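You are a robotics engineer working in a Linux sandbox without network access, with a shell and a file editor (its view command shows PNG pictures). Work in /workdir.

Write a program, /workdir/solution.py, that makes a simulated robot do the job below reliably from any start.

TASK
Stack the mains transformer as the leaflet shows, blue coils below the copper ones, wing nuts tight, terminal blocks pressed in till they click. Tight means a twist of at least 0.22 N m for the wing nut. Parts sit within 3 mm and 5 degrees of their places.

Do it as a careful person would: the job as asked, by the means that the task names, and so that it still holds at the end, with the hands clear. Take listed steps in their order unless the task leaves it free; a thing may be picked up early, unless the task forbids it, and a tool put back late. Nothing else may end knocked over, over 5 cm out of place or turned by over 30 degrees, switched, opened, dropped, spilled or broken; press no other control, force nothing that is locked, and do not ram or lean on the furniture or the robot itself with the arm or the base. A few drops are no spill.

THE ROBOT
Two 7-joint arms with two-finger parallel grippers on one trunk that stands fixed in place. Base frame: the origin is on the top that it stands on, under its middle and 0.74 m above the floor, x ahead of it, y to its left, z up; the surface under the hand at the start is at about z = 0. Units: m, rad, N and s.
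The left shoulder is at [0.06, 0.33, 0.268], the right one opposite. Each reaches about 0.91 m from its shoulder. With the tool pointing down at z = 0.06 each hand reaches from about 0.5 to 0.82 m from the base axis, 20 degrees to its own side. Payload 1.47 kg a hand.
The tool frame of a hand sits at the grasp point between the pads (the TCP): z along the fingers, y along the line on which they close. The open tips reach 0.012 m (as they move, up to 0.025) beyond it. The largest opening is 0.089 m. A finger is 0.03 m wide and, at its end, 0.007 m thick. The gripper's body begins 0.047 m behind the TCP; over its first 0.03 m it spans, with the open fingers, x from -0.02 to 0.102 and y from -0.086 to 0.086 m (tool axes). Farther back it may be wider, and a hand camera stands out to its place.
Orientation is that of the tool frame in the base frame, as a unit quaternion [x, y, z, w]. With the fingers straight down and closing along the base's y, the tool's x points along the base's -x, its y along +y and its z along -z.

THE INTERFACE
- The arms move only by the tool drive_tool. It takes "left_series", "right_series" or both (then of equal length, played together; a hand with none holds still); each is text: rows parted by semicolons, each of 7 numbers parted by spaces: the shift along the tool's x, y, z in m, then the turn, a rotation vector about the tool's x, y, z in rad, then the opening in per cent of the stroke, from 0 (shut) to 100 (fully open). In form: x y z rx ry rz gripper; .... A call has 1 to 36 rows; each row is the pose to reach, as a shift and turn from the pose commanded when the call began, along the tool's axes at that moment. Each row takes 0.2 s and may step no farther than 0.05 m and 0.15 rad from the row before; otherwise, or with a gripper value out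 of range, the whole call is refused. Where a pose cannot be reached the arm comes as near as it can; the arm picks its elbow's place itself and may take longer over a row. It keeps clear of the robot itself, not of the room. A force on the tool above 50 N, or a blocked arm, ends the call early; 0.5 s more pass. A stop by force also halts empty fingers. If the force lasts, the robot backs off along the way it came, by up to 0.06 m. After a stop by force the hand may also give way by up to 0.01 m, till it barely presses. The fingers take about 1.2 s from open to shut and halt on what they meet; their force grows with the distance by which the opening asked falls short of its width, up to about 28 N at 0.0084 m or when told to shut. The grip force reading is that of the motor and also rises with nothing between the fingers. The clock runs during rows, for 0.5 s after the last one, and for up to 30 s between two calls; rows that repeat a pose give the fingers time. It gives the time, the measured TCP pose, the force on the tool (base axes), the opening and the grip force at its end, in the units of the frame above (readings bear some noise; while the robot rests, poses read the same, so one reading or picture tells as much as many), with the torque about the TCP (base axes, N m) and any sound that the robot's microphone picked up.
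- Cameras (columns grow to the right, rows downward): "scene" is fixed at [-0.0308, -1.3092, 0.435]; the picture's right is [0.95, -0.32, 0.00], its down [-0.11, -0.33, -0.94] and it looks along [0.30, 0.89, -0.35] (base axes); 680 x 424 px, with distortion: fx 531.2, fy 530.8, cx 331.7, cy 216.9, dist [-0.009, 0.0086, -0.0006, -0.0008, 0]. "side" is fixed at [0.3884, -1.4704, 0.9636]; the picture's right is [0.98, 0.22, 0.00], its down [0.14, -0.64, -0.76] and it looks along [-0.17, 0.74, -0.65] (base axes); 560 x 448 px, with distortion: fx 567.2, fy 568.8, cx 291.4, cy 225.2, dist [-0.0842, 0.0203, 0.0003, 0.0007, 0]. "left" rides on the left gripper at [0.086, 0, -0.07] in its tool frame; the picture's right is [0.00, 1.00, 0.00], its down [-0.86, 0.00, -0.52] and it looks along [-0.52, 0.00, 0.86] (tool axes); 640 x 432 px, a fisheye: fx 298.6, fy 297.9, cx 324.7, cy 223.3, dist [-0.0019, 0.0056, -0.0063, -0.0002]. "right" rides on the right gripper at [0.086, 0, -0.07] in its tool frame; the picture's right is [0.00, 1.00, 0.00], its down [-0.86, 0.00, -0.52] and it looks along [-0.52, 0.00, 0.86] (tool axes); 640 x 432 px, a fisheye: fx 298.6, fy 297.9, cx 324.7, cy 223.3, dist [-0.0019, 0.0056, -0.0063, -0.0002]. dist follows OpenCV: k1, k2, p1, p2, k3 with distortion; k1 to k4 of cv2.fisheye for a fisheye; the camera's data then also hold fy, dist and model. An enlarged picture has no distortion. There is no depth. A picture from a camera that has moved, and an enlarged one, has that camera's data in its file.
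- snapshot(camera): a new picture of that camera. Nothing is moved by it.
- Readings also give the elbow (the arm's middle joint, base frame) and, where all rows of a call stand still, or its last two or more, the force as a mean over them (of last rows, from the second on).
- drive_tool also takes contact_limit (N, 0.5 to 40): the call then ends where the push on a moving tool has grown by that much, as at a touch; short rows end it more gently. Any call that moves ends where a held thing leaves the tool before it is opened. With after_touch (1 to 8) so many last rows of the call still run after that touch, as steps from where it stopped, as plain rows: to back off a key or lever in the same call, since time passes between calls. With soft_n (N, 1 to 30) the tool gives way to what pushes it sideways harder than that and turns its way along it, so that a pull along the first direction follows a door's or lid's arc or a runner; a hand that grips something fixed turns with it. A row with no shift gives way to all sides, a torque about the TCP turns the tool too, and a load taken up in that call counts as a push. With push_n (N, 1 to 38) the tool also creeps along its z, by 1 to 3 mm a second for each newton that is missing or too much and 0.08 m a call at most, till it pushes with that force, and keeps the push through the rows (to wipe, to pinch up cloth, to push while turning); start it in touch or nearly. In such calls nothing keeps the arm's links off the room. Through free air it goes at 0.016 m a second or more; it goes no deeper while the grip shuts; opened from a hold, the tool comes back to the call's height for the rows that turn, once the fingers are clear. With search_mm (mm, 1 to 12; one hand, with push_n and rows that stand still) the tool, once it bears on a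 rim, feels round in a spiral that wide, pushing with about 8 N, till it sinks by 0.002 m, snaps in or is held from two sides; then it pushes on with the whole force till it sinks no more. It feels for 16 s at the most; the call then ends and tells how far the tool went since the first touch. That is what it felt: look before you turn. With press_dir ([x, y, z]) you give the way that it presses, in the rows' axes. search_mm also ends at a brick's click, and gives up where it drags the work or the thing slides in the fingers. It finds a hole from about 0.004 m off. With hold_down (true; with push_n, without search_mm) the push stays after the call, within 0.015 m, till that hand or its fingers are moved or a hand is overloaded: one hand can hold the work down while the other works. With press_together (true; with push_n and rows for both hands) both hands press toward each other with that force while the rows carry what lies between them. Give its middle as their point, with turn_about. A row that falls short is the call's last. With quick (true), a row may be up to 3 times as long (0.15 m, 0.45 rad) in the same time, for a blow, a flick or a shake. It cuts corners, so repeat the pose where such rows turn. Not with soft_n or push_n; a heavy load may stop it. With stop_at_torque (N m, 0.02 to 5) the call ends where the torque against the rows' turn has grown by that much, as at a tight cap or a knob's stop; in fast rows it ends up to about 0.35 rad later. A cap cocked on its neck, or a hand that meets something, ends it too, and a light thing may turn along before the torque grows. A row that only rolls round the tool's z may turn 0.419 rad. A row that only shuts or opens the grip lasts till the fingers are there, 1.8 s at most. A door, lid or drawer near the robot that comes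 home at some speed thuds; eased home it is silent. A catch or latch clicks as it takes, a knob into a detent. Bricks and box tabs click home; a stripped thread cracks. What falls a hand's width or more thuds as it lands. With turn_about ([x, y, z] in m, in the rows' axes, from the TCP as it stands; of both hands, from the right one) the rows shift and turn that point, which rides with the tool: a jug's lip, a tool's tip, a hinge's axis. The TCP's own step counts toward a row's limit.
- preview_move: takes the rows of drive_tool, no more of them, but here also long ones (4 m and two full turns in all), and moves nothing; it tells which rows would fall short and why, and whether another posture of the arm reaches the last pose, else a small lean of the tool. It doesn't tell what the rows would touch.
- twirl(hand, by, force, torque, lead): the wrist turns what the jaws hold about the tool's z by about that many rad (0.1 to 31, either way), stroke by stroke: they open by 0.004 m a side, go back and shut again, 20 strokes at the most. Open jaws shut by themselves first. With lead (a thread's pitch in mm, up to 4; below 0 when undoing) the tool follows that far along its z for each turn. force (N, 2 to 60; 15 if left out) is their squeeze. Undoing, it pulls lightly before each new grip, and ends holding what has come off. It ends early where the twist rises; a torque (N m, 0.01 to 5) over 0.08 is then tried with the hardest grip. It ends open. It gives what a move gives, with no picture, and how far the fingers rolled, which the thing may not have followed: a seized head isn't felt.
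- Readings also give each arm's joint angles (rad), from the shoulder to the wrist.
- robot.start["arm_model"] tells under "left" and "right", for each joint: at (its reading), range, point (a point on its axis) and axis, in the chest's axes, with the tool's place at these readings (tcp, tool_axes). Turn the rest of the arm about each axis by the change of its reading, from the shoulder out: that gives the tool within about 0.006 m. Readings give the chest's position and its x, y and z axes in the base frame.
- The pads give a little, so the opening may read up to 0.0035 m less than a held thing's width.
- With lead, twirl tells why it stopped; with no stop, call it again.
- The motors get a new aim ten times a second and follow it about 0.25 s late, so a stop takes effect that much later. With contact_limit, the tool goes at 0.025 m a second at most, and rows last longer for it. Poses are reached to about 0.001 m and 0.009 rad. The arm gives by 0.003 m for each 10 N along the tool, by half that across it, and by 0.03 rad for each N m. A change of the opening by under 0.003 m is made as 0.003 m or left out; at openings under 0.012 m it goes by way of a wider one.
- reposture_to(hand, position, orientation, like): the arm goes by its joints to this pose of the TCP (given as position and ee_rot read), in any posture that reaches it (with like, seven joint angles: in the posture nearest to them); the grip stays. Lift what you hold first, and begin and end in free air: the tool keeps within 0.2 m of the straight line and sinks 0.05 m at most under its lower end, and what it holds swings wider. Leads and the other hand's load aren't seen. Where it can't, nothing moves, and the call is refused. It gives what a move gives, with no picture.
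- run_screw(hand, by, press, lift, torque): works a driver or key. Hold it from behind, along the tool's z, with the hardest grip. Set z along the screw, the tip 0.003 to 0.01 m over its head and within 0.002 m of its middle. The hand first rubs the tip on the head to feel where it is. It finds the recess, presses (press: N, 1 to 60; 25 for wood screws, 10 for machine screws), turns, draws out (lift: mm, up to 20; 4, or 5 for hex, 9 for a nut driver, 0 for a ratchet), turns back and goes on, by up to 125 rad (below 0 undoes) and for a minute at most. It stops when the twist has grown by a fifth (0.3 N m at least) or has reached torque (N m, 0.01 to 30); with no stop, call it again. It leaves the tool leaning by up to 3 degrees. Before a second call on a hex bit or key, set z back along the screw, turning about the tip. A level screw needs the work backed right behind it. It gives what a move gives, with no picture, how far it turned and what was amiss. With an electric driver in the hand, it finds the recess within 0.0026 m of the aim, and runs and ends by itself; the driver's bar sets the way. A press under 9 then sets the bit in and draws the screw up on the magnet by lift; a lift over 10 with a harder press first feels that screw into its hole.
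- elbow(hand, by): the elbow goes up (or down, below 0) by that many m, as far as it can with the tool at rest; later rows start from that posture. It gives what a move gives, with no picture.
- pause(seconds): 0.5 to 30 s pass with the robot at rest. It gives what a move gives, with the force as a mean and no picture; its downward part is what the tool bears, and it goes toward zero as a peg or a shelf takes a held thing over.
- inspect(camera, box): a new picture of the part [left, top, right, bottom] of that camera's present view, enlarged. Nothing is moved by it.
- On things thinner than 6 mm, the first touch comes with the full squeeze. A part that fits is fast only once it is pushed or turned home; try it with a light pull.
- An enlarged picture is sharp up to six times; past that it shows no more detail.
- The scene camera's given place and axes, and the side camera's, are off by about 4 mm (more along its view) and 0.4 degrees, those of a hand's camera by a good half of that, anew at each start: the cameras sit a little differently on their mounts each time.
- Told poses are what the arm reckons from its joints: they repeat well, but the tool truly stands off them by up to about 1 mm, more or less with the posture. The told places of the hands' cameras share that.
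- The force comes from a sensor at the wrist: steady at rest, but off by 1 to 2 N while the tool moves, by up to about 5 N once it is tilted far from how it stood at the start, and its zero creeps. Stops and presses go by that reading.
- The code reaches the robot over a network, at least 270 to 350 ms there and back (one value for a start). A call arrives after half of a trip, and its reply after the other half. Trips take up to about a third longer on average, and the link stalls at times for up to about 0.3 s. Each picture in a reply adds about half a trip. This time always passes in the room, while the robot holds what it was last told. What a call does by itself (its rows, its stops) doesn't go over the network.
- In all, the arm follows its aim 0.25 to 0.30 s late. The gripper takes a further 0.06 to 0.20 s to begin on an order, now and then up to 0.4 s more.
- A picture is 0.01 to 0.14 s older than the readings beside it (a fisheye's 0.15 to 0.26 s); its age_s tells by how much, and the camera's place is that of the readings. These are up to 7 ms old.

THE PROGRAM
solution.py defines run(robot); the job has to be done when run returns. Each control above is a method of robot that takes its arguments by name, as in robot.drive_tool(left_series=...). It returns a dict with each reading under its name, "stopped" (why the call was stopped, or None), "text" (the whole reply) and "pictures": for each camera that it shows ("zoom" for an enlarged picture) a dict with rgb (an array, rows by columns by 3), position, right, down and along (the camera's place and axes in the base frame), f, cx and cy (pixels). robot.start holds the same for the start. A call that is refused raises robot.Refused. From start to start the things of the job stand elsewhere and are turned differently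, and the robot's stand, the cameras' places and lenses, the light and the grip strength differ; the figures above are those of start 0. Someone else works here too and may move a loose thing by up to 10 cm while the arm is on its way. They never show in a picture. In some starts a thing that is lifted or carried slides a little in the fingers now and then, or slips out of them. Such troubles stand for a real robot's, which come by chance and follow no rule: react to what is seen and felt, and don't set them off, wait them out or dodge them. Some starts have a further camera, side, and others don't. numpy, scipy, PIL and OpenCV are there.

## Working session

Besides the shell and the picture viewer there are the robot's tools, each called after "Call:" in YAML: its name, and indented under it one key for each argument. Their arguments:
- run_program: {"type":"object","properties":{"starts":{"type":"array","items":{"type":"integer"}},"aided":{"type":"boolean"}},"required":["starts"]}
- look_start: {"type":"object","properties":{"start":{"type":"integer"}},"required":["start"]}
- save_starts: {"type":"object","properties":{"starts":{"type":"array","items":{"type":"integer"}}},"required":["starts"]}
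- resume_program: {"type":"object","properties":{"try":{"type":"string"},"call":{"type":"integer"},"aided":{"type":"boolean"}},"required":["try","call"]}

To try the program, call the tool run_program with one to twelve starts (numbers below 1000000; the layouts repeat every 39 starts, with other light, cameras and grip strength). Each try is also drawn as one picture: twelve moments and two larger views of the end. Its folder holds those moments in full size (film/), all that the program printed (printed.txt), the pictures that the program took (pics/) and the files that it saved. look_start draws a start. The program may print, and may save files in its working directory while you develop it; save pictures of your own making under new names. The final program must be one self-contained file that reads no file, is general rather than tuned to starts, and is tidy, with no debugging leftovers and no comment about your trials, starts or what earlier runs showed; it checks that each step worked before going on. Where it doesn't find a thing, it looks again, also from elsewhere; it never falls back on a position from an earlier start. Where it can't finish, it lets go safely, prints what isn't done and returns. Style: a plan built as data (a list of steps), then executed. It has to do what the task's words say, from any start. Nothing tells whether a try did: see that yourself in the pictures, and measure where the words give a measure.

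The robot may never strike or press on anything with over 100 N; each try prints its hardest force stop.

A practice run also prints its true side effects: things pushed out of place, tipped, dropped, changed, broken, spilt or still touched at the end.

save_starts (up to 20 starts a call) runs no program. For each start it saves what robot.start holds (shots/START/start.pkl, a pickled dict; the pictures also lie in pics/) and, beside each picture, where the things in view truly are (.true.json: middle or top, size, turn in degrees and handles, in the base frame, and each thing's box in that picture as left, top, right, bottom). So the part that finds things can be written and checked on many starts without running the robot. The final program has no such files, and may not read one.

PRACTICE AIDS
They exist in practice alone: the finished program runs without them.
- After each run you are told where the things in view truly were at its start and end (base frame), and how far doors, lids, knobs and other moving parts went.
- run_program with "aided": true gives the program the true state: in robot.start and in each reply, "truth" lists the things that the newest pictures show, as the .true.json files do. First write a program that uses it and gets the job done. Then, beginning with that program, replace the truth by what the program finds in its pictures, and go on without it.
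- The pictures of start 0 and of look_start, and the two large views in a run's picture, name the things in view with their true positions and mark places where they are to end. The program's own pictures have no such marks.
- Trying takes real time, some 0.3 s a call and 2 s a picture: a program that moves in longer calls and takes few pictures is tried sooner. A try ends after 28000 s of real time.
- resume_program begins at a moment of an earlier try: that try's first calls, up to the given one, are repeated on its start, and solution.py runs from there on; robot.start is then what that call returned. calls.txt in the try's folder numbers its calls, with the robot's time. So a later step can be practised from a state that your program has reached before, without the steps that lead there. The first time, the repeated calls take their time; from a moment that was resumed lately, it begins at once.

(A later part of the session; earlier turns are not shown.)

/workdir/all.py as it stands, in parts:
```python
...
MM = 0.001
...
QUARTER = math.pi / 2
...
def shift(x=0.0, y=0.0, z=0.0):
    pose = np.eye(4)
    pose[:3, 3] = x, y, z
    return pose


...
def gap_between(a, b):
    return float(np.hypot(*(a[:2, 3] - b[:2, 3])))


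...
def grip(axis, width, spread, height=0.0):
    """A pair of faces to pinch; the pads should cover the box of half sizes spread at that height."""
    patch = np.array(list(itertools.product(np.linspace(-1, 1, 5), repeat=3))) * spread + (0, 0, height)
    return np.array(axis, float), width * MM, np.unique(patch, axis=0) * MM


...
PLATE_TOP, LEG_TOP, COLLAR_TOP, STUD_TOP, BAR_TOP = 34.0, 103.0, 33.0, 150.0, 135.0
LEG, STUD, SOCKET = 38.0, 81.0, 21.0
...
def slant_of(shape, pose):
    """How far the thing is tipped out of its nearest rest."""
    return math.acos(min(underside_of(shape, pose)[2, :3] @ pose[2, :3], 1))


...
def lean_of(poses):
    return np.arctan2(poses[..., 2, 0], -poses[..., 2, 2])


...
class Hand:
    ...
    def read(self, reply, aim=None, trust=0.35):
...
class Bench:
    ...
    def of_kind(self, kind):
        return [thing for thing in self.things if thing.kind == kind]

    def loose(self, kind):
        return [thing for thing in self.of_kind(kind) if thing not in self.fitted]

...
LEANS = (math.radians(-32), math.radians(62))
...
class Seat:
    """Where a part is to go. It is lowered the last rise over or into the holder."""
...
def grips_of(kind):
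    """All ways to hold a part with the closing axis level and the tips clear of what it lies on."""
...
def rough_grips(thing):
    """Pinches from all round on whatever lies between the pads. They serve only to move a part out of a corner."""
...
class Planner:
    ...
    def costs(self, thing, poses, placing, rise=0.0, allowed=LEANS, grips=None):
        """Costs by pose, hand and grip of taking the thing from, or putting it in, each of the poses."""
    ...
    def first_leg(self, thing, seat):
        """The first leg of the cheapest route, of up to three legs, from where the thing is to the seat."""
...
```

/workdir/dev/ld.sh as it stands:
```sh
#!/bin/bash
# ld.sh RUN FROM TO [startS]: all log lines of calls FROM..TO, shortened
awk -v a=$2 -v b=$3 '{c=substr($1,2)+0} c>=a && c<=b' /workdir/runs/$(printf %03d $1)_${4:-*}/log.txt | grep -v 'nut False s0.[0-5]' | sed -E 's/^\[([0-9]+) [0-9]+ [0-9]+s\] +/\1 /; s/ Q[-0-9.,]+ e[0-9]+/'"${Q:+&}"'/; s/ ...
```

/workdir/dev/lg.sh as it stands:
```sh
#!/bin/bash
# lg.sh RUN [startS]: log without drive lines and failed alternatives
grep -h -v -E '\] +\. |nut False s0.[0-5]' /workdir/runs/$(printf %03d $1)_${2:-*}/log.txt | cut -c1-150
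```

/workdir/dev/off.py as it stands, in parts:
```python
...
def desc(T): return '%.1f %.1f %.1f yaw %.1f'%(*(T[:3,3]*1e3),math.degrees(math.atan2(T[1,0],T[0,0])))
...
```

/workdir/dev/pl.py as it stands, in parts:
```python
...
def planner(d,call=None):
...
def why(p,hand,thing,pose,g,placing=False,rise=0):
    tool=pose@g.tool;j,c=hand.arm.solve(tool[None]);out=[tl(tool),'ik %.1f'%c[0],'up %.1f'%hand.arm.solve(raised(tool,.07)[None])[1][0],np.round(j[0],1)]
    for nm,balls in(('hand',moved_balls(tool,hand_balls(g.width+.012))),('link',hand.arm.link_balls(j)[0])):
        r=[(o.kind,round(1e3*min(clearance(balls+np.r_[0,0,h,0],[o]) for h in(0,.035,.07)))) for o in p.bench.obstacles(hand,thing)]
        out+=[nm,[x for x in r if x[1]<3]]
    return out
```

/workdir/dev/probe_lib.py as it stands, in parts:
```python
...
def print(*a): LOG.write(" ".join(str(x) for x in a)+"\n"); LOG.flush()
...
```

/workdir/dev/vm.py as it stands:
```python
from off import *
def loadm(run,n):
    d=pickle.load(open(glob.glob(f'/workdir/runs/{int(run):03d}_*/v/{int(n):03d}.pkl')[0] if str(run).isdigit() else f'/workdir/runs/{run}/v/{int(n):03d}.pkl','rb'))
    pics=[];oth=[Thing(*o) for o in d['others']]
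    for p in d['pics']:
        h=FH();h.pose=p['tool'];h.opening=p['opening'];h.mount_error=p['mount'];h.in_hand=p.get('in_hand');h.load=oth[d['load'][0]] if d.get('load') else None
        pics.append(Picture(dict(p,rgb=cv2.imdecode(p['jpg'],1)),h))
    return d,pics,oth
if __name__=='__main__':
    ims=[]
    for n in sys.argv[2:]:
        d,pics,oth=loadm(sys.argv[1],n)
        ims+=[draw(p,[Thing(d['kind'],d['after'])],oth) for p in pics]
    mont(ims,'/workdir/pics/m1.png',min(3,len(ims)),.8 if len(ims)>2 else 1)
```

View /workdir/pics/m1.png

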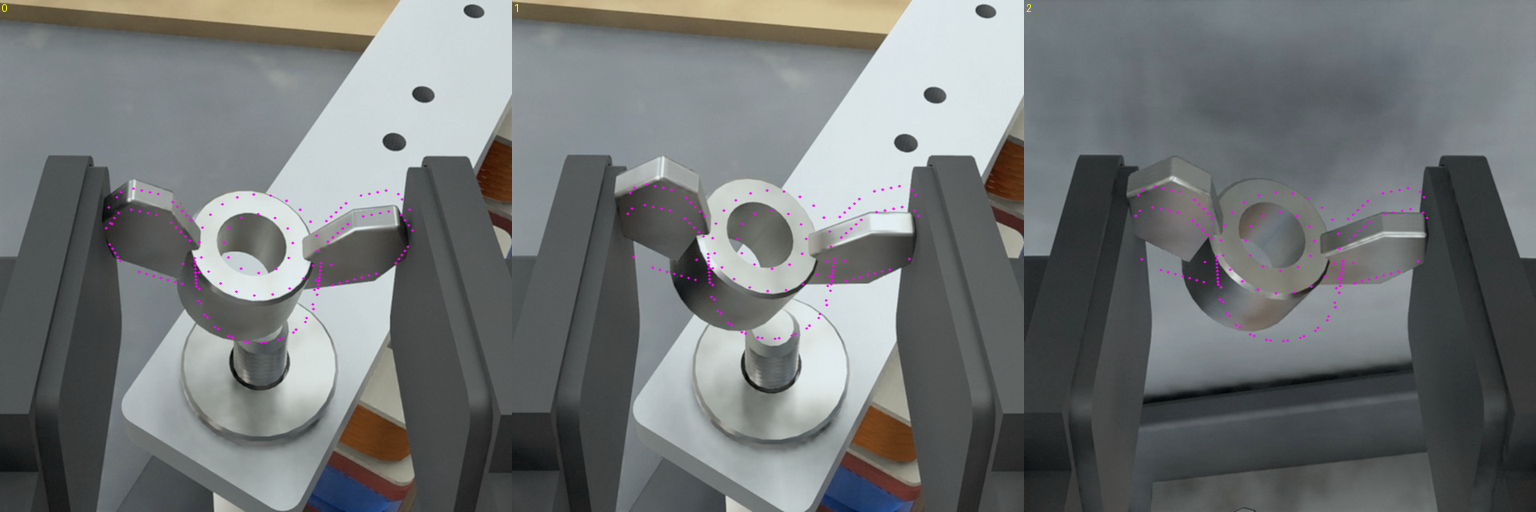

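```bash
cd /workdir; bash dev/lg.sh 37 start12 | awk '{c=substr($1,2)+0} c>=536 && c<=770' | sed -E 's/^\[([0-9]+) [0-9]+ [0-9]+s\] +/\1 /' | grep -v preview | cut -c1-150 | head -60; echo; bash dev/lg.sh 37 start11 | awk '{c=substr($1,2)+0} c>=720 && c<=745' | sed -E 's/^\[([0-9]+) [0-9]+ [0-9]+s\] +/\1 /' | cut -c1-150
```

```text
538 measure#82 core True s0.63 (376.8 -283.4 -0.0 y167.1 t0.1) moved [ 0.11  1.5  -0.02] 0.1deg
541 measure#83 bar True s1.13 (202.5 -248.7 16.0 y95.3 t0.0) moved [0.24 0.33 0.04] 0.1deg
549 measure#84 bar True s0.91 (377.6 -283.5 166.5 y-12.8 t0.5) moved [ 0.48 -0.12  0.17] 0.3deg
549 LOAD bar held [ 0.07  0.02 -0.09] [-0.15  0.21  0.08]
550 measure#85 core False s0.58 (376.8 -283.4 0.0 y167.1 t0.0) moved [0. 0. 0.] 0.0deg
550 measure#86 core False s0.58 (376.8 -283.4 0.0 y167.1 t0.0) moved [0. 0. 0.] 0.0deg
550 TROUBLE in measure_holder : the core is not seen where it was
557 measure#87 core False s0.50 (376.8 -283.4 0.0 y167.1 t0.0) moved [0. 0. 0.] 0.0deg
557 measure#88 core False s0.50 (376.8 -283.4 0.0 y167.1 t0.0) moved [0. 0. 0.] 0.0deg
557 TROUBLE in measure_holder : the core is not seen where it was
557 > put
560 measure#89 bar True s0.93 (481.7 135.9 16.4 y-30.1 t0.3) moved [ 0.95 -0.52  0.26] 0.3deg
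560 LOAD bar held [ 0.16 -0.06 -0.04] [0.04 0.18 0.04]
566 measure#90 bar True s1.09 (480.9 136.3 4.0 y-30.1 t0.0) moved [0.89 0.03 0.01] 0.1deg
566 LEG bar (480.9 136.3 4.0 y-30.1 t0.0) right w30 (480.9 136.3 25.7 h-30 l0) -> (376.8 -283.4 152.7 h-13 l-0) last 0.5s
572 measure#91 core True s0.73 (376.8 -283.4 -0.1 y167.1 t0.1) moved [-0.    0.01 -0.13] 0.1deg
575 measure#92 bar True s1.15 (480.9 135.9 4.0 y-30.1 t0.1) moved [ 0.05 -0.35 -0.01] 0.0deg
582 TROUBLE in swing : the bar slipped from the fingers
582 > seek
597 SEARCH#93 bar [490.72  75.92  80.  ] 4 views
610 LOCATE#94 bar guess (469.7 68.9 3.0 y-28.3 t0.0) -> (468.1 69.8 4.0 y-28.1 t0.0) slant 0 s1.11 4 views 7s None
610 LEG bar (468.1 69.8 4.0 y-28.1 t0.0) right w30 (468.1 69.8 25.7 h-28 l-0) -> (376.7 -283.1 152.6 h-13 l0) last 0.3s
616 measure#95 core True s0.74 (376.5 -283.4 -0.1 y167.1 t0.1) moved [-0.23 -0.   -0.14] 0.1deg
619 measure#96 bar True s1.15 (468.1 70.1 4.0 y-28.1 t0.0) moved [0.02 0.35 0.01] 0.0deg
626 TROUBLE in swing : the bar slipped from the fingers
626 > seek
638 SEARCH#97 bar [ 376.14 -283.54   80.  ] 4 views
650 LOCATE#98 bar guess (526.6 -280.0 39.8 y-90.8 t5.6) -> (527.0 -279.8 39.0 y-90.3 t5.3) slant 85 s0.48 4 views 6s None
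662 LOCATE#99 bar guess (526.6 -322.0 39.8 y88.2 t22.5) -> (526.9 -321.3 37.4 y88.4 t20.9) slant 80 s0.41 4 views 6s None
674 LOCATE#100 bar guess (526.6 -353.5 52.0 y-122.5 t14.6) -> (530.2 -355.2 50.5 y-93.3 t21.9) slant 84 s0.15 4 views 7s None
686 LOCATE#101 bar guess (526.6 -255.5 27.5 y-90.8 t5.6) -> (526.9 -256.4 27.6 y-90.3 t4.6) slant 86 s0.41 4 views 14s None
708 FIND bar []
745 FIND bar ['(307.7 -826.0 16.0 y0.7 t0.0) 0.42']
760 LOCATE#102 bar guess (307.7 -826.0 16.0 y0.7 t0.0) -> (309.6 -827.8 4.0 y0.3 t0.0) slant 0 s0.32 4 views 6s None
760 TROUBLE in seek : a bar is nowhere to be seen
760 > withdraw
763 END

721 > straighten
727 TROUBLE in swing : the right arm finds no way there
727 LEG nut (402.2 -501.2 8.0 y14.9 t0.0) right w39 (403.5 -506.0 27.3 h-75 l-0) -> (336.3 -100.8 160.7 h-113 l90) last 6.9s
733 measure#124 core False s0.00 (318.6 -38.0 0.0 y97.1 t0.0) moved [0. 0. 0.] 0.0deg
733 measure#125 core False s0.56 (318.6 -38.0 0.0 y97.1 t0.0) moved [0. 0. 0.] 0.0deg
733 TROUBLE in measure_holder : the core is not seen where it was
733 LEG nut (402.2 -501.2 8.0 y14.9 t0.0) right w39 (403.5 -506.0 27.3 h-75 l-0) -> (331.0 -137.5 161.3 h97 l90) last 10.9s
740 measure#126 core True s0.88 (319.5 -37.9 0.6 y97.0 t0.1) moved [0.97 0.13 0.65] 0.2deg
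744 measure#127 nut True s0.86 (401.4 -502.0 8.0 y15.8 t0.0) moved [-0.84 -0.84 -0.  ] 1.0deg
744 measure#128 nut True s0.63 (401.3 -501.9 8.0 y14.6 t18.3) moved [-0.93 -0.77  0.  ] 0.3deg
744 measure#129 nut True s0.65 (401.4 -501.9 8.0 y17.7 t18.3) moved [-0.8  -0.73  0.  ] 2.8deg
```

```bash
cd /workdir; python3 dev/vm.py 037_start12 85 87 && cp pics/m1.png pics/m2.png; grep -h 'measure#.* core' runs/037_*/log.txt | awk '{print $7}' | sort | uniq -c | awk '{printf "%s:%s ",$2,$1}'
```

```text
s0.00:1 s0.50:2 s0.56:1 s0.58:2 s0.63:1 s0.64:1 s0.69:3 s0.71:1 s0.72:2 s0.73:2 s0.74:3 s0.75:4 s0.77:8 s0.78:7 s0.79:3 s0.80:14 s0.81:9 s0.82:9 s0.83:20 s0.84:18 s0.85:19 s0.86:22 s0.87:18 s0.88:21 s0.89:21 s0.90:17 s0.91:24 s0.92:18 s0.93:13 s0.94:8 s0.95:6 s0.96:8 s0.97:6 s0.98:3 s1.00:2 s1.01:1 s1.02:1 
```

View /workdir/pics/m2.png

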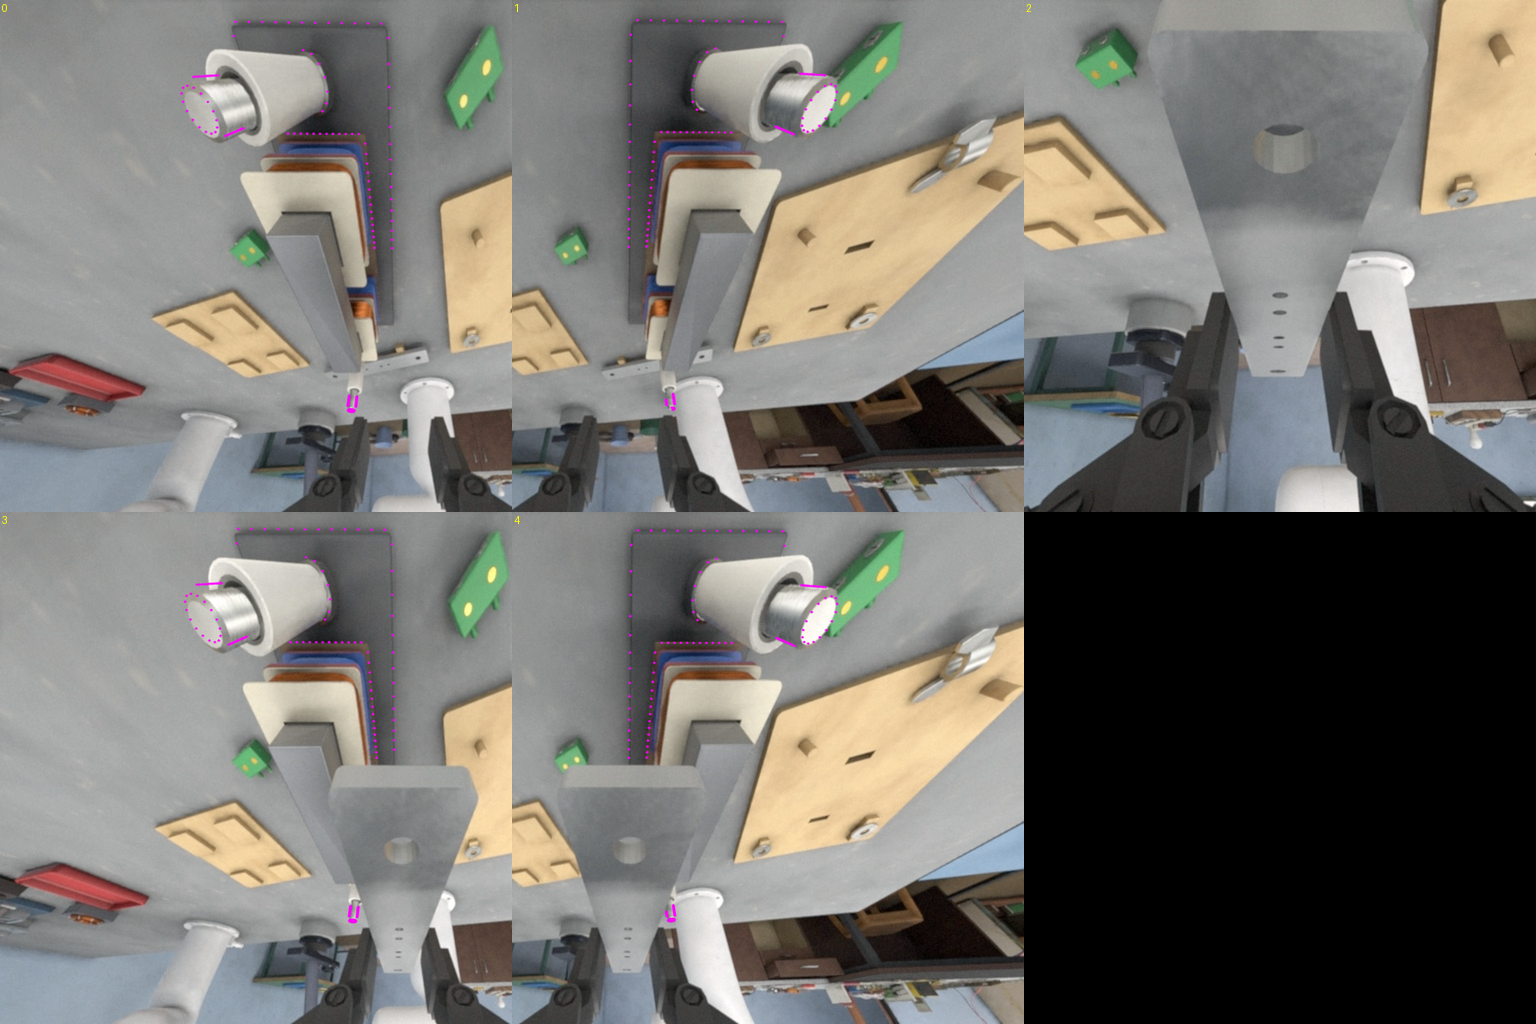

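```bash
cd /workdir; W=190 bash dev/ld.sh 37 541 548 start12 | grep -v preview; W=190 bash dev/ld.sh 37 575 583 start12 | grep -v preview;  W=190 bash dev/ld.sh 37 620 627 start12 | grep -v preview; python3 dev/vm.py 037_start11 125 && echo ok
```

```text
541 measure#83 bar True s1.13 (202.5 -248.7 16.0 y95.3 t0.0) moved [0.24 0.33 0.04] 0.1deg
542 . r 2  (201.9 -237.0 85.5 h95 l-30) op 42.0 g0 F [-1.5, 1.1, 0.1] Tz 0.12  
543 . r 15 {'cl': 3} (201.6 -237.2 43.5 h95 l-30) op 42.0 g0 F [-1.3, 0.9, 0.1] Tz 0.1  
544 . r 5 {'cl': 2} (201.9 -237.1 39.9 h95 l-30) op 42.0 g0 F [-1.4, 1.0, 0.1] Tz 0.12  
545 . r 2  (202.0 -237.1 40.0 h95 l-30) op 30.0 g28 F [-1.1, 0.9, 0.3] Tz 0.11  
546 . r 2  (200.9 -237.6 79.8 h95 l-30) op 30.0 g28 F [-1.3, 1.4, -1.1] Tz 0.1  
548 . r 27  (388.2 -285.9 190.4 h-13 l-30) op 30.0 g28 F [-1.7, 1.1, -1.5] Tz 0.07  
575 measure#92 bar True s1.15 (480.9 135.9 4.0 y-30.1 t0.1) moved [ 0.05 -0.35 -0.01] 0.0deg
576 . r 2  (481.8 135.8 71.4 h-30 l0) op 42.5 g0 F [-0.9, 1.2, -0.2] Tz 0.01  
577 . r 15 {'cl': 3} (481.3 136.1 29.7 h-30 l0) op 42.5 g0 F [-1.0, 1.1, -0.2] Tz 0.02  
578 . r 17 {'cl': 2} (481.6 136.2 23.7 h-30 l0) op 42.7 g0 F [-1.0, 1.0, 0.4] Tz 0.02 stop 17 (right)
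579 . r 2  (481.5 136.0 24.8 h-30 l0) op 30.0 g28 F [-1.2, 0.7, 2.1] Tz -0.01  
580 . r 2  (481.2 135.9 63.9 h-30 l0) op 30.0 g28 F [-0.8, 1.0, -1.0] Tz 0.01  
582 . r 20  (491.0 75.6 174.7 h-28 l0) op 0.0 g17 F [-1.1, 1.0, -0.1] Tz 0.02 stop 5 (right): the held thing left the tool; the commanded pose is now the measured one 
582 TROUBLE in swing : the bar slipped from the fingers
582 > seek
620 . r 2  (467.6 70.8 70.7 h-28 l0) op 42.0 g0 F [-1.1, 0.6, -0.5] Tz 0.01  
621 . r 15 {'cl': 3} (467.7 69.9 30.2 h-28 l0) op 42.0 g0 F [-1.1, 0.6, -0.4] Tz 0.02  
622 . r 18 {'cl': 2} (467.5 69.8 23.7 h-28 l0) op 42.0 g0 F [-1.1, 0.7, 0.0] Tz 0.02 stop 16 (right)
623 . r 2  (467.9 70.3 24.8 h-28 l0) op 30.0 g28 F [-1.7, -0.1, 2.4] Tz 0.09  
624 . r 2  (467.6 69.9 63.6 h-28 l0) op 30.0 g28 F [-1.0, 0.8, -1.8] Tz 0.0  
626 . r 17  (375.9 -283.4 187.5 h-13 l0) op 0.0 g23 F [-0.9, 0.7, -0.3] Tz 0.02 stop 17 (right): the held thing left the tool; the commanded pose is now the measured one 
626 TROUBLE in swing : the bar slipped from the fingers
626 > seek
ok
```

View /workdir/pics/m1.png

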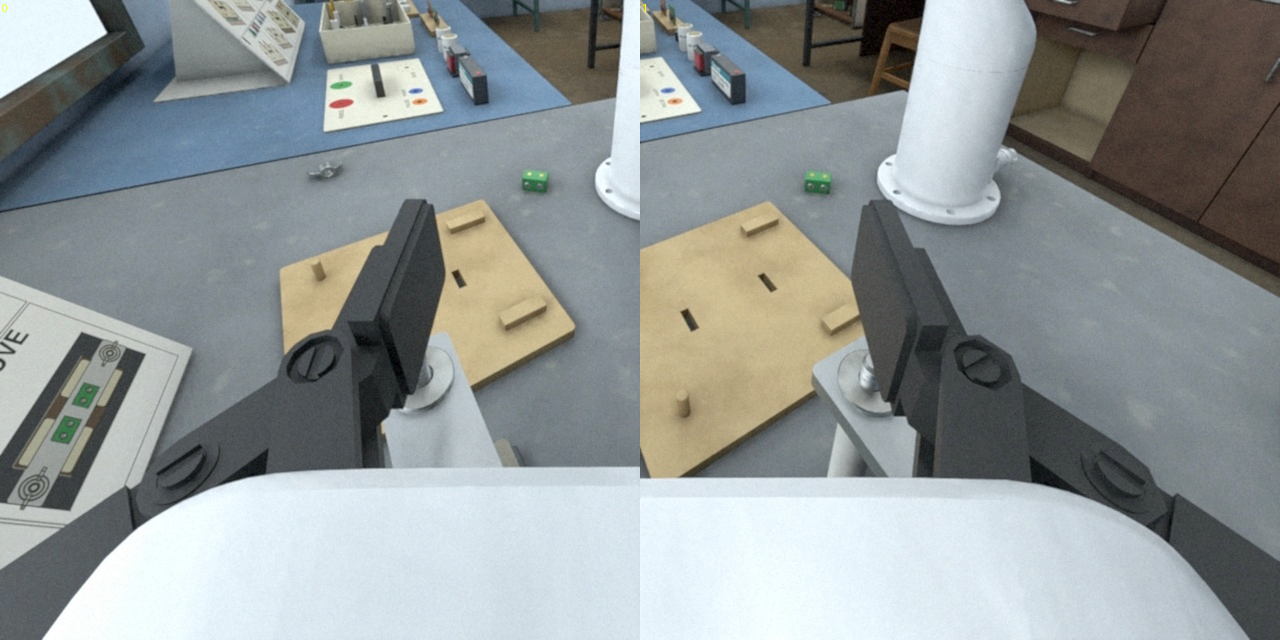

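```bash
cd /workdir; cat dev/pl.py; W=170 Q=1 bash dev/ld.sh 37 700 733 start11 | cut -c1-210
```

```text
exec(open('/workdir/dev/off.py').read())
class OH:
    def __init__(s,name,start):
        s.name=name;s.arm=Arm(start["arm_model"][name], make_pose(np.transpose(start["chest axes"]), start["chest position"]));s.calibrated=True;s.load=None
def planner(d,call=None):
    f=sorted(glob.glob(f'/workdir/runs/{d}/v/state*.pkl'))[-1] if call is None else f'/workdir/runs/{d}/v/state{call:04d}.pkl'
    st=pickle.load(open(f,'rb'));b=Bench();b.things=[]
    for k,p,f,x in st['things']:
        t=Thing(k,p);b.things.append(t)
        if f:b.fitted[t]=f
    for t,f in b.fitted.items(): b.fitted[t]=Seat(f[0],b.of_kind(f[1])[0])
    b.area=st['area'];b.room.pose=st['room']
    return Planner(b,[OH(n,st['start']) for n in('right','left')]),st
def tl(T): return '(%.1f %.1f %.1f h%.0f l%.0f)'%(*(T[:3,3]*1e3),math.degrees(math.atan2(T[0,1],-T[1,1])),math.degrees(lean_of(T)))
def why(p,hand,thing,pose,g,placing=False,rise=0):
    tool=pose@g.tool;j,c=hand.arm.solve(tool[None]);out=[tl(tool),'ik %.1f'%c[0],'up %.1f'%hand.arm.solve(raised(tool,.07)[None])[1][0],np.round(j[0],1)]
    for nm,balls in(('hand',moved_balls(tool,hand_balls(g.width+.012))),('link',hand.arm.link_balls(j)[0])):
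        r=[(o.kind,round(1e3*min(clearance(balls+np.r_[0,0,h,0],[o]) for h in(0,.035,.07)))) for o in p.bench.obstacles(hand,thing)]
        out+=[nm,[x for x in r if x[1]<3]]
    return out
700 . l 2  (309.2 41.9 179.9 h57 l-0) op 3.2 g22 F [-0.8, 1.3, 0.7] Tz 0.05 Q0.3,-0.3,0.6,2.4,0.2,1.0,1.7 e56  
701 . l 8 {'stop_at_torque': 0.12} (309.3 42.9 179.3 h-124 l-0) op 3.5 g23 F [2.2, 2.8, 0.8] Tz 0.06 Q0.6,-0.3,0.2,2.4,0.1,0.9,-1.3 e56  
702 . l 2  (309.0 42.8 179.3 h-124 l-0) op 47.7 g0 F [0.5, 0.5, 0.5] Tz 0.04 Q0.6,-0.3,0.2,2.4,0.1,0.9,-1.3 e56  
703 . l 2  (309.0 42.8 179.3 h-124 l-0) op 47.7 g0 F [0.4, 0.5, 0.4] Tz 0.04 Q0.6,-0.3,0.2,2.4,0.1,0.9,-1.3 e56  
704 . l 8  (309.8 42.5 179.1 h56 l-1) op 47.7 g0 F [0.4, 0.7, 0.3] Tz 0.04 Q0.3,-0.3,0.6,2.4,0.2,1.0,1.7 e56  
705 . l 2  (309.9 42.4 178.9 h56 l-1) op 3.2 g22 F [0.4, 0.8, 0.4] Tz 0.03 Q0.3,-0.3,0.6,2.4,0.2,1.0,1.7 e56  
706 . l 8 {'stop_at_torque': 0.12} (308.9 42.4 178.6 h-124 l-1) op 3.5 g23 F [1.0, 0.6, 0.5] Tz 0.01 Q0.6,-0.2,0.2,2.4,0.0,0.9,-1.3 e56  
707 . l 2  (308.8 42.4 178.5 h-124 l-0) op 48.0 g0 F [0.5, 0.7, 0.5] Tz 0.04 Q0.6,-0.3,0.2,2.5,0.1,0.9,-1.3 e56  
708 . l 2  (309.8 42.1 178.3 h-124 l-1) op 48.0 g0 F [0.6, 0.6, 0.5] Tz 0.04 Q0.6,-0.2,0.2,2.4,0.0,0.9,-1.3 e56  
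709 . l 8  (309.3 42.8 178.3 h56 l-1) op 48.0 g0 F [0.5, 0.6, 0.4] Tz 0.03 Q0.3,-0.3,0.6,2.4,0.2,1.0,1.7 e56  
710 . l 2  (309.8 42.4 178.3 h56 l-1) op 3.2 g22 F [2.3, -0.6, 0.3] Tz 0.03 Q0.3,-0.3,0.6,2.4,0.2,1.0,1.7 e56  
711 . l 8 {'stop_at_torque': 0.12} (309.2 42.1 178.3 h-64 l-1) op 3.5 g23 F [0.9, -0.1, 0.8] Tz -0.05 Q0.5,-0.2,0.3,2.4,0.1,0.9,-0.3 e56 stop 7 (left): the torque grew by
712 . l 2  (309.2 42.2 178.2 h-68 l-1) op 3.5 g23 F [0.1, 0.0, 0.6] Tz 0.15 Q0.5,-0.2,0.3,2.4,0.1,0.9,-0.4 e56  
713 . l 2  (309.2 42.2 178.2 h-73 l-1) op 3.5 g22 F [0.4, 0.3, 0.6] Tz 0.2 Q0.5,-0.2,0.3,2.4,0.1,0.9,-0.5 e56  
714 . l 2  (309.2 42.2 178.2 h-78 l-1) op 3.5 g23 F [0.6, 1.2, 1.4] Tz 0.25 Q0.5,-0.2,0.3,2.4,0.1,0.9,-0.6 e56  
715 . l 2  (309.2 42.2 178.2 h-82 l-1) op 3.5 g22 F [0.5, -1.0, 0.5] Tz 0.35 Q0.6,-0.2,0.3,2.4,0.1,0.9,-0.6 e56  
716 . l 2  (309.2 42.2 178.2 h-86 l-1) op 3.5 g22 F [0.3, -0.1, 0.5] Tz 0.39 Q0.6,-0.2,0.3,2.4,0.1,0.9,-0.7 e56  
717 . l 2  (309.4 42.3 178.0 h-87 l-1) op 48.3 g0 F [0.6, 0.4, 0.5] Tz 0.04 Q0.6,-0.2,0.3,2.4,0.1,0.9,-0.7 e56  
718 measure#123 nut True s0.77 (309.3 42.0 150.0 y-86.6 t0.2) moved [-0.18 -0.61 -0.34] 0.2deg
719 . l 2  (309.0 42.8 213.4 h-87 l-0) op 48.3 g0 F [0.5, 0.5, 0.4] Tz 0.04 Q0.6,-0.3,0.3,2.4,0.1,1.0,-0.7 e56  
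719 LEG nut (402.2 -501.2 8.0 y14.9 t0.0) right w39 (403.5 -506.0 27.3 h-75 l-0) -> (317.2 -103.2 160.7 h-53 l90) last 13.2s
721 . l 30  (185.6 646.6 360.8 h68 l0) op 48.3 g0 F [0.6, 0.5, 0.5] Tz 0.04 Q-0.6,-0.5,-0.5,2.1,-0.2,1.5,0.2 e54  
721 > straighten
722 . r 2  (183.6 -647.0 359.8 h-69 l0) op 62.4 g0 F [-0.8, -1.9, -0.7] Tz -0.02 Q-0.4,-0.6,-0.6,2.1,-0.3,1.6,0.3 e54  
723 . r 2  (183.6 -647.0 359.8 h-69 l0) op 62.4 g0 F [-0.5, -1.8, -0.8] Tz -0.02 Q-0.4,-0.6,-0.6,2.1,-0.3,1.6,0.3 e54  
724 . repos r  {'hand': 'right'} (183.6 -646.1 399.7 h-69 l0) op 62.4 g0 F [-0.5, -1.8, -0.7] Tz 0.0 Q-1.2,-0.4,0.0,2.0,0.0,1.6,-0.0 e56  
725 . repos r  {'hand': 'right'} (443.0 -433.6 399.3 h-15 l-0) op 62.4 g0 F [-0.6, -2.0, -0.8] Tz -0.02 Q-0.3,-0.2,-0.0,1.8,0.0,1.6,0.0 e56  
726 . repos r  {'hand': 'right'} (390.1 -71.6 399.6 h38 l0) op 62.4 g0 F [-0.6, -1.8, -1.1] Tz -0.01 Q0.6,-0.2,0.0,1.7,0.0,1.6,-0.0 e57  
727 . repos r  {'hand': 'right'} (48.6 89.0 400.0 h-46 l0) op 62.4 g0 F [-0.6, -1.6, -0.8] Tz -0.01 Q1.5,-0.2,0.1,1.7,0.0,1.6,2.4 e57  
727 TROUBLE in swing : the right arm finds no way there
727 LEG nut (402.2 -501.2 8.0 y14.9 t0.0) right w39 (403.5 -506.0 27.3 h-75 l-0) -> (336.3 -100.8 160.7 h-113 l90) last 6.9s
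729 . r 31  (292.6 -83.9 204.8 h-113 l90) op 62.4 g0 F [-1.2, -1.5, -0.4] Tz 0.07 Q1.1,0.9,-0.2,1.4,-0.2,2.4,2.8 e42  
732 . r 6  (377.6 -118.4 204.9 h-113 l90) op 62.4 g0 F [-1.1, -1.5, -0.5] Tz 0.06 Q1.0,0.9,-0.2,1.3,-0.4,2.4,2.6 e40  
733 measure#124 core False s0.00 (318.6 -38.0 0.0 y97.1 t0.0) moved [0. 0. 0.] 0.0deg
733 measure#125 core False s0.56 (318.6 -38.0 0.0 y97.1 t0.0) moved [0. 0. 0.] 0.0deg
733 TROUBLE in measure_holder : the core is not seen where it was
733 LEG nut (402.2 -501.2 8.0 y14.9 t0.0) right w39 (403.5 -506.0 27.3 h-75 l-0) -> (331.0 -137.5 161.3 h97 l90) last 10.9s
```

```bash
cd /workdir/dev; cat > t21.py <<'E'
exec(open('/workdir/dev/pl.py').read())
import collections
def explain(d,call,kind,near):
    p,st=planner(d,call)
    t=min(p.bench.loose(kind),key=lambda t:np.hypot(*(t.pose[:2,3]-near)))
    print(d,kind,desc(t.pose),'slant',slant_of(t.shape,t.pose),[(o.kind,desc(o.pose)) for o in p.bench.things if o is not t and (o.kind=='leaflet' or gap_between(o.pose,t.pose)<.13)])
    for name,grips in(('reg',grips_of(kind)),('rough',rough_grips(t))):
        c=p.costs(t,[t.pose],False,grips=grips)[0] if grips else np.zeros((2,0))
        print(name,len(grips),'finite',np.isfinite(c).sum(1),np.sort(c.ravel())[:5])
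        n=0
        for g in grips:
            tool=t.pose@g.tool
            if abs(tool[2,1])<.12 and LEANS[0]-.03<lean_of(tool)<LEANS[1]+.03 and name=='reg' and n<14:
                print('  ',why(p,p.hands[0],t,t.pose,g));n+=1
    return p,t
if __name__=='__main__':
    print(sorted(glob.glob('/workdir/runs/037_start13/v/state*'))[-2:],sorted(glob.glob('/workdir/runs/037_start15/v/state*'))[-2:])
    explain('037_start13',554,'sleeve',(.473,.071))
    explain('037_start15',None,'nut',(.201,-.383))
E
python3 t21.py 2>&1 | cut -c1-220
```

```text
['/workdir/runs/037_start13/v/state0554.pkl', '/workdir/runs/037_start13/v/state0556.pkl'] ['/workdir/runs/037_start15/v/state0532.pkl', '/workdir/runs/037_start15/v/state0534.pkl']
037_start13 sleeve 473.1 70.9 8.2 yaw 135.9 slant 0.0007323034197933152 [('leaflet', '528.3 -52.8 1.0 yaw 1.6')]
reg 864 finite [ 5 13] [0.   0.09 0.44 0.66 0.66]
   ['(499.8 98.4 30.0 h-134 l-15)', 'ik inf', 'up inf', array([ 0.9,  0.6, -0.1,  1.9,  0.1,  0.4,  3. ]), 'hand', [('leaflet', 0), ('room', 2)], 'link', []]
   ['(500.3 98.9 27.9 h-134 l0)', 'ik inf', 'up inf', array([ 0.8,  0.7, -0.1,  1.6,  0.1,  0.8,  3. ]), 'hand', [('leaflet', 0)], 'link', []]
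   ['(500.8 99.4 30.0 h-134 l15)', 'ik inf', 'up inf', array([ 0.8,  1. , -0.1,  1.1,  0.1,  1.3,  3. ]), 'hand', [('room', 2)], 'link', []]
   ['(503.1 101.7 31.0 h-134 l30)', 'ik inf', 'up inf', array([ 0.8,  1.3, -0. ,  0.6,  0. ,  1.8,  3. ]), 'hand', [('leaflet', -13), ('room', 2)], 'link', []]
   ['(504.9 103.6 30.3 h-134 l45)', 'ik inf', 'up inf', array([ 0.8,  1.3, -0. ,  0.6, -0. ,  2. ,  3. ]), 'hand', [('leaflet', -33), ('room', 2)], 'link', []]
   ['(506.8 105.6 27.4 h-134 l60)', 'ik inf', 'up inf', array([ 0.8,  1.3, -0. ,  0.6, -0. ,  2.1,  3. ]), 'hand', [('leaflet', -40), ('room', 2)], 'link', []]
   ['(503.1 101.7 31.0 h46 l-30)', 'ik inf', 'up inf', array([ 0.8,  1.3, -0. ,  0.6, -0. ,  1.8, -0. ]), 'hand', [('leaflet', -13), ('room', 2)], 'link', []]
   ['(500.8 99.4 30.0 h46 l-15)', 'ik 0.2', 'up 0.3', array([ 0.8,  1. , -0. ,  1.1, -0. ,  1.3, -0. ]), 'hand', [('leaflet', -4), ('room', 2)], 'link', []]
   ['(500.3 98.9 27.9 h46 l-0)', 'ik 0.0', 'up 0.0', array([ 0.8,  0.7,  0. ,  1.6,  0. ,  0.8, -0. ]), 'hand', [('leaflet', -9)], 'link', []]
   ['(499.8 98.4 30.0 h46 l15)', 'ik 0.0', 'up 0.0', array([ 0.8,  0.6,  0. ,  1.9,  0. ,  0.4, -0. ]), 'hand', [('leaflet', 0), ('room', 2)], 'link', []]
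   ['(497.5 96.0 31.0 h46 l30)', 'ik 0.0', 'up 0.0', array([ 0.7,  0.6,  0. ,  2.1,  0.1, -0.1, -0.1]), 'hand', [('room', 2)], 'link', []]
   ['(495.7 94.2 30.3 h46 l45)', 'ik 0.0', 'up 0.0', array([ 0.7,  0.7,  0.1,  2.2,  0. , -0.5, -0.1]), 'hand', [('room', 2)], 'link', [('core', -37), ('spacer', -6), ('copper coil', -34), ('copper coil', -15), ('yoke', 
   ['(443.2 40.1 31.1 h-134 l-30)', 'ik 0.9', 'up 0.7', array([ 0.7,  0.4,  0.1,  2.4,  0.1, -0.2,  3. ]), 'hand', [('core', 1), ('spacer', -9), ('spacer', -3), ('spacer', 0), ('blue coil', -2), ('copper coil', -12), ('c
   ['(445.5 42.4 30.1 h-134 l-15)', 'ik inf', 'up inf', array([ 0.8,  0.4, -0.1,  2.2,  0.1,  0.2,  3. ]), 'hand', [('spacer', 1), ('copper coil', 2), ('copper coil', -3), ('room', 2)], 'link', []]
rough 80 finite [46 57] [0.5  0.5  0.51 0.58 0.62]
037_start15 nut 205.0 -379.3 8.0 yaw 46.2 slant 1.489005569055366e-05 [('leaflet', '497.0 -71.5 1.0 yaw 0.8'), ('terminal', '155.8 -448.8 9.0 yaw -12.5'), ('nut', '227.4 -287.1 8.0 yaw -74.9')]
reg 220 finite [0 0] [inf inf inf inf inf]
   ['(197.0 -371.7 23.9 h136 l-30)', 'ik inf', 'up inf', array([ 1.7, -1.9,  0.1,  3.1, -0.6,  2.5, -1.3]), 'hand', [('robot', -78), ('board', -3), ('room', -3)], 'link', []]
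   ['(205.1 -379.4 26.1 h136 l-15)', 'ik inf', 'up inf', array([-0.1, -1.9, -0. ,  3.1, -0.2,  1.8, -2.5]), 'hand', [('robot', -46), ('board', -5), ('room', 0)], 'link', []]
   ['(210.7 -384.8 28.2 h136 l-15)', 'ik inf', 'up inf', array([-0.1, -1.9, -0. ,  3.1, -0.2,  1.7, -2.5]), 'hand', [('robot', -40), ('board', -6), ('room', 2)], 'link', []]
   ['(208.6 -382.8 27.3 h136 l0)', 'ik inf', 'up inf', array([-0.3, -1.9,  0. ,  3.1,  0. ,  1.6, -2.7]), 'hand', [('robot', -8), ('board', -5)], 'link', []]
   ['(212.1 -386.2 26.1 h136 l15)', 'ik inf', 'up 0.8', array([-0.4, -0.4,  0. ,  3.1,  0.1,  0.7, -2.9]), 'hand', [('board', -7), ('room', 0)], 'link', [('robot', -4)]]
   ['(206.5 -380.8 28.2 h136 l15)', 'ik inf', 'up 0.8', array([-0.4, -0.5,  0. ,  3.1,  0.1,  0.7, -2.9]), 'hand', [('board', -5), ('room', 2)], 'link', [('robot', -1)]]
   ['(215.3 -389.2 24.1 h136 l30)', 'ik inf', 'up 0.9', array([-0.5, -0.1, -0. ,  2.9,  0.2,  0.9, -3. ]), 'hand', [('board', -7), ('room', -3)], 'link', []]
   ['(209.2 -383.4 29.5 h136 l30)', 'ik inf', 'up 0.9', array([-0.5, -0.2, -0. ,  2.9,  0.2,  0.9, -3. ]), 'hand', [('board', -5), ('room', 2)], 'link', []]
   ['(216.5 -390.4 23.2 h136 l45)', 'ik inf', 'up inf', array([-0.6,  0.2,  0. ,  2.7,  0.2,  1.1, -3. ]), 'hand', [('board', -6), ('room', -3)], 'link', []]
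   ['(213.5 -387.5 28.9 h136 l45)', 'ik inf', 'up inf', array([-0.6,  0.1,  0. ,  2.7,  0.2,  1.1, -3. ]), 'hand', [('board', -5), ('room', 2)], 'link', []]
   ['(218.7 -392.5 20.7 h136 l60)', 'ik inf', 'up inf', array([-0.6,  0.4,  0. ,  2.4,  0.1,  1.3, -3. ]), 'hand', [('board', -8), ('room', -4)], 'link', []]
   ['(217.0 -390.9 26.3 h136 l60)', 'ik inf', 'up inf', array([-0.6,  0.4,  0. ,  2.4,  0.1,  1.3, -3. ]), 'hand', [('board', -6), ('room', 2)], 'link', []]
   ['(218.8 -392.6 26.6 h136 l60)', 'ik inf', 'up inf', array([-0.6,  0.4,  0. ,  2.4,  0.1,  1.3, -3. ]), 'hand', [('board', -6), ('room', 2)], 'link', []]
   ['(215.3 -389.2 24.1 h-44 l-30)', 'ik 0.2', 'up 0.1', array([-0.5, -0.1,  0. ,  2.9,  0.2,  0.9,  0.1]), 'hand', [('board', -7), ('room', -3)], 'link', []]
rough 168 finite [6 2] [1.88 1.93 2.08 2.39 2.44]
```

```bash
cd /workdir; bash dev/lg.sh 37 start15 | grep -E 'FIND (nut|term|board)|LEG nut|TROUBLE' | cut -c1-170; cd dev; cat > t22.py <<'E'
exec(open('/workdir/dev/t21.py').read().split("if __name__")[0])
p,st=planner('037_start15',532)
core=p.bench.of_kind('core')[0]
for t in p.bench.loose('nut'):
    print(desc(t.pose))
    for side in(1,-1):
        seat=Seat(shift(side*STUD*MM,0,(STUD_TOP+6.3)*MM),core,4.2*MM,(LEANS[0],QUARTER))
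        t0=time.time()
        try:
            l=p.first_leg(t,seat);print('  ',l.hand.name,tl(l.start),tl(l.end),l.last,l.grip.width,time.time()-t0)
        except GiveUp as e: print('  ',e)
    g=rough_grips(t);c=p.costs(t,[t.pose],False,grips=g)[0]
    for h,k in zip(*np.where(np.isfinite(c))): print('    ',h,tl(t.pose@g[k].tool),g[k].width,c[h,k].round(2))
print([(o.kind,desc(o.pose)) for o in p.bench.things if o not in p.bench.fitted])
E
python3 t22.py | cut -c1-900 | head -50
```

```text
[54 134 199s] FIND board ['(322.7 -297.2 0.0 y89.3 t0.0) 1.03']
[54 134 355s] FIND terminal ['(399.2 -432.1 9.0 y91.9 t0.0) 0.57', '(155.8 -448.8 9.0 y-12.5 t0.0) 0.42']
[54 134 382s] FIND nut ['(227.4 -287.1 8.0 y-74.9 t0.0) 0.79', '(205.0 -379.3 8.0 y46.2 t0.0) 0.67']
[301 691 649s] TROUBLE in swing : the yoke slipped from the fingers
[532 1191 1024s] TROUBLE in first_leg : no hand can take the nut to its place
227.4 -287.1 8.0 yaw -74.9
   no hand can take the nut to its place
   no hand can take the nut to its place
205.0 -379.3 8.0 yaw 46.2
   right (205.6 -380.8 30.1 h15 l-30) (141.4 -195.5 30.1 h59 l-30) False 0.029 10.051564455032349
   right (205.6 -380.8 30.1 h15 l-30) (141.4 -215.5 30.1 h59 l-30) False 0.029 10.302183389663696
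     0 (209.5 -381.8 30.1 h-0 l-30) 0.032 1.93
     0 (205.6 -380.8 30.1 h15 l-30) 0.029 1.88
     0 (200.1 -383.3 30.2 h30 l-30) 0.025 2.08
     0 (205.7 -381.2 30.1 h-165 l30) 0.029 2.64
     0 (200.3 -383.5 30.2 h-150 l30) 0.025 2.44
     0 (209.6 -382.3 29.9 h-15 l-30) 0.035 2.39
     1 (200.1 -383.3 30.2 h30 l-30) 0.025 3.01
     1 (204.2 -381.3 29.5 h-150 l45) 0.025 3.38
[('robot', '0.0 0.0 0.0 yaw 0.0'), ('core', '336.6 -77.2 -0.4 yaw 80.0'), ('leaflet', '497.0 -71.5 1.0 yaw 0.8'), ('board', '322.7 -297.2 0.0 yaw -90.7'), ('blocks', '200.5 -90.8 0.0 yaw 115.2'), ('pedestal', '261.4 106.8 0.0 yaw 8.2'), ('pedestal', '344.3 118.5 0.0 yaw 8.2'), ('pedestal', '249.7 189.6 0.0 yaw 7.4'), ('pedestal', '332.9 201.3 0.0 yaw 8.4'), ('terminal', '399.2 -432.1 9.0 yaw 91.9'), ('terminal', '155.8 -448.8 9.0 yaw -12.5'), ('nut', '227.4 -287.1 8.0 yaw -74.9'), ('nut', '205.0 -379.3 8.0 yaw 46.2')]
```

```bash
cd /workdir; ls runs/037_start15/pics | head -30 | tr '\n' ' '; ls runs/037_start15
```

```text
000_left.json 000_left.png 000_right.json 000_right.png 000_scene.json 000_scene.png 000_side.json 000_side.png 009_left.json 009_left.png 013_left.json 013_left.png 019_right.json 019_right.png 024_right.json 024_right.png 028_right.json 028_right.png 031_right.json 031_right.png 037_zoom.json 037_zoom.png 041_zoom.json 041_zoom.png 045_zoom.json 045_zoom.png 048_zoom.json 048_zoom.png 058_zoom.json 058_zoom.png calls.txt
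film
film.png
log.txt
pics
printed.txt
solution.py
v
```

```bash
cd /workdir; python3 -c "
import cv2,numpy as np
a=[cv2.imread('runs/037_start15/pics/%s_right.png'%n) for n in('024','028')]
cv2.imwrite('pics/m1.png',np.hstack([cv2.resize(x,None,fx=1.2,fy=1.2) for x in a]))"
```

```text
(no output)
```

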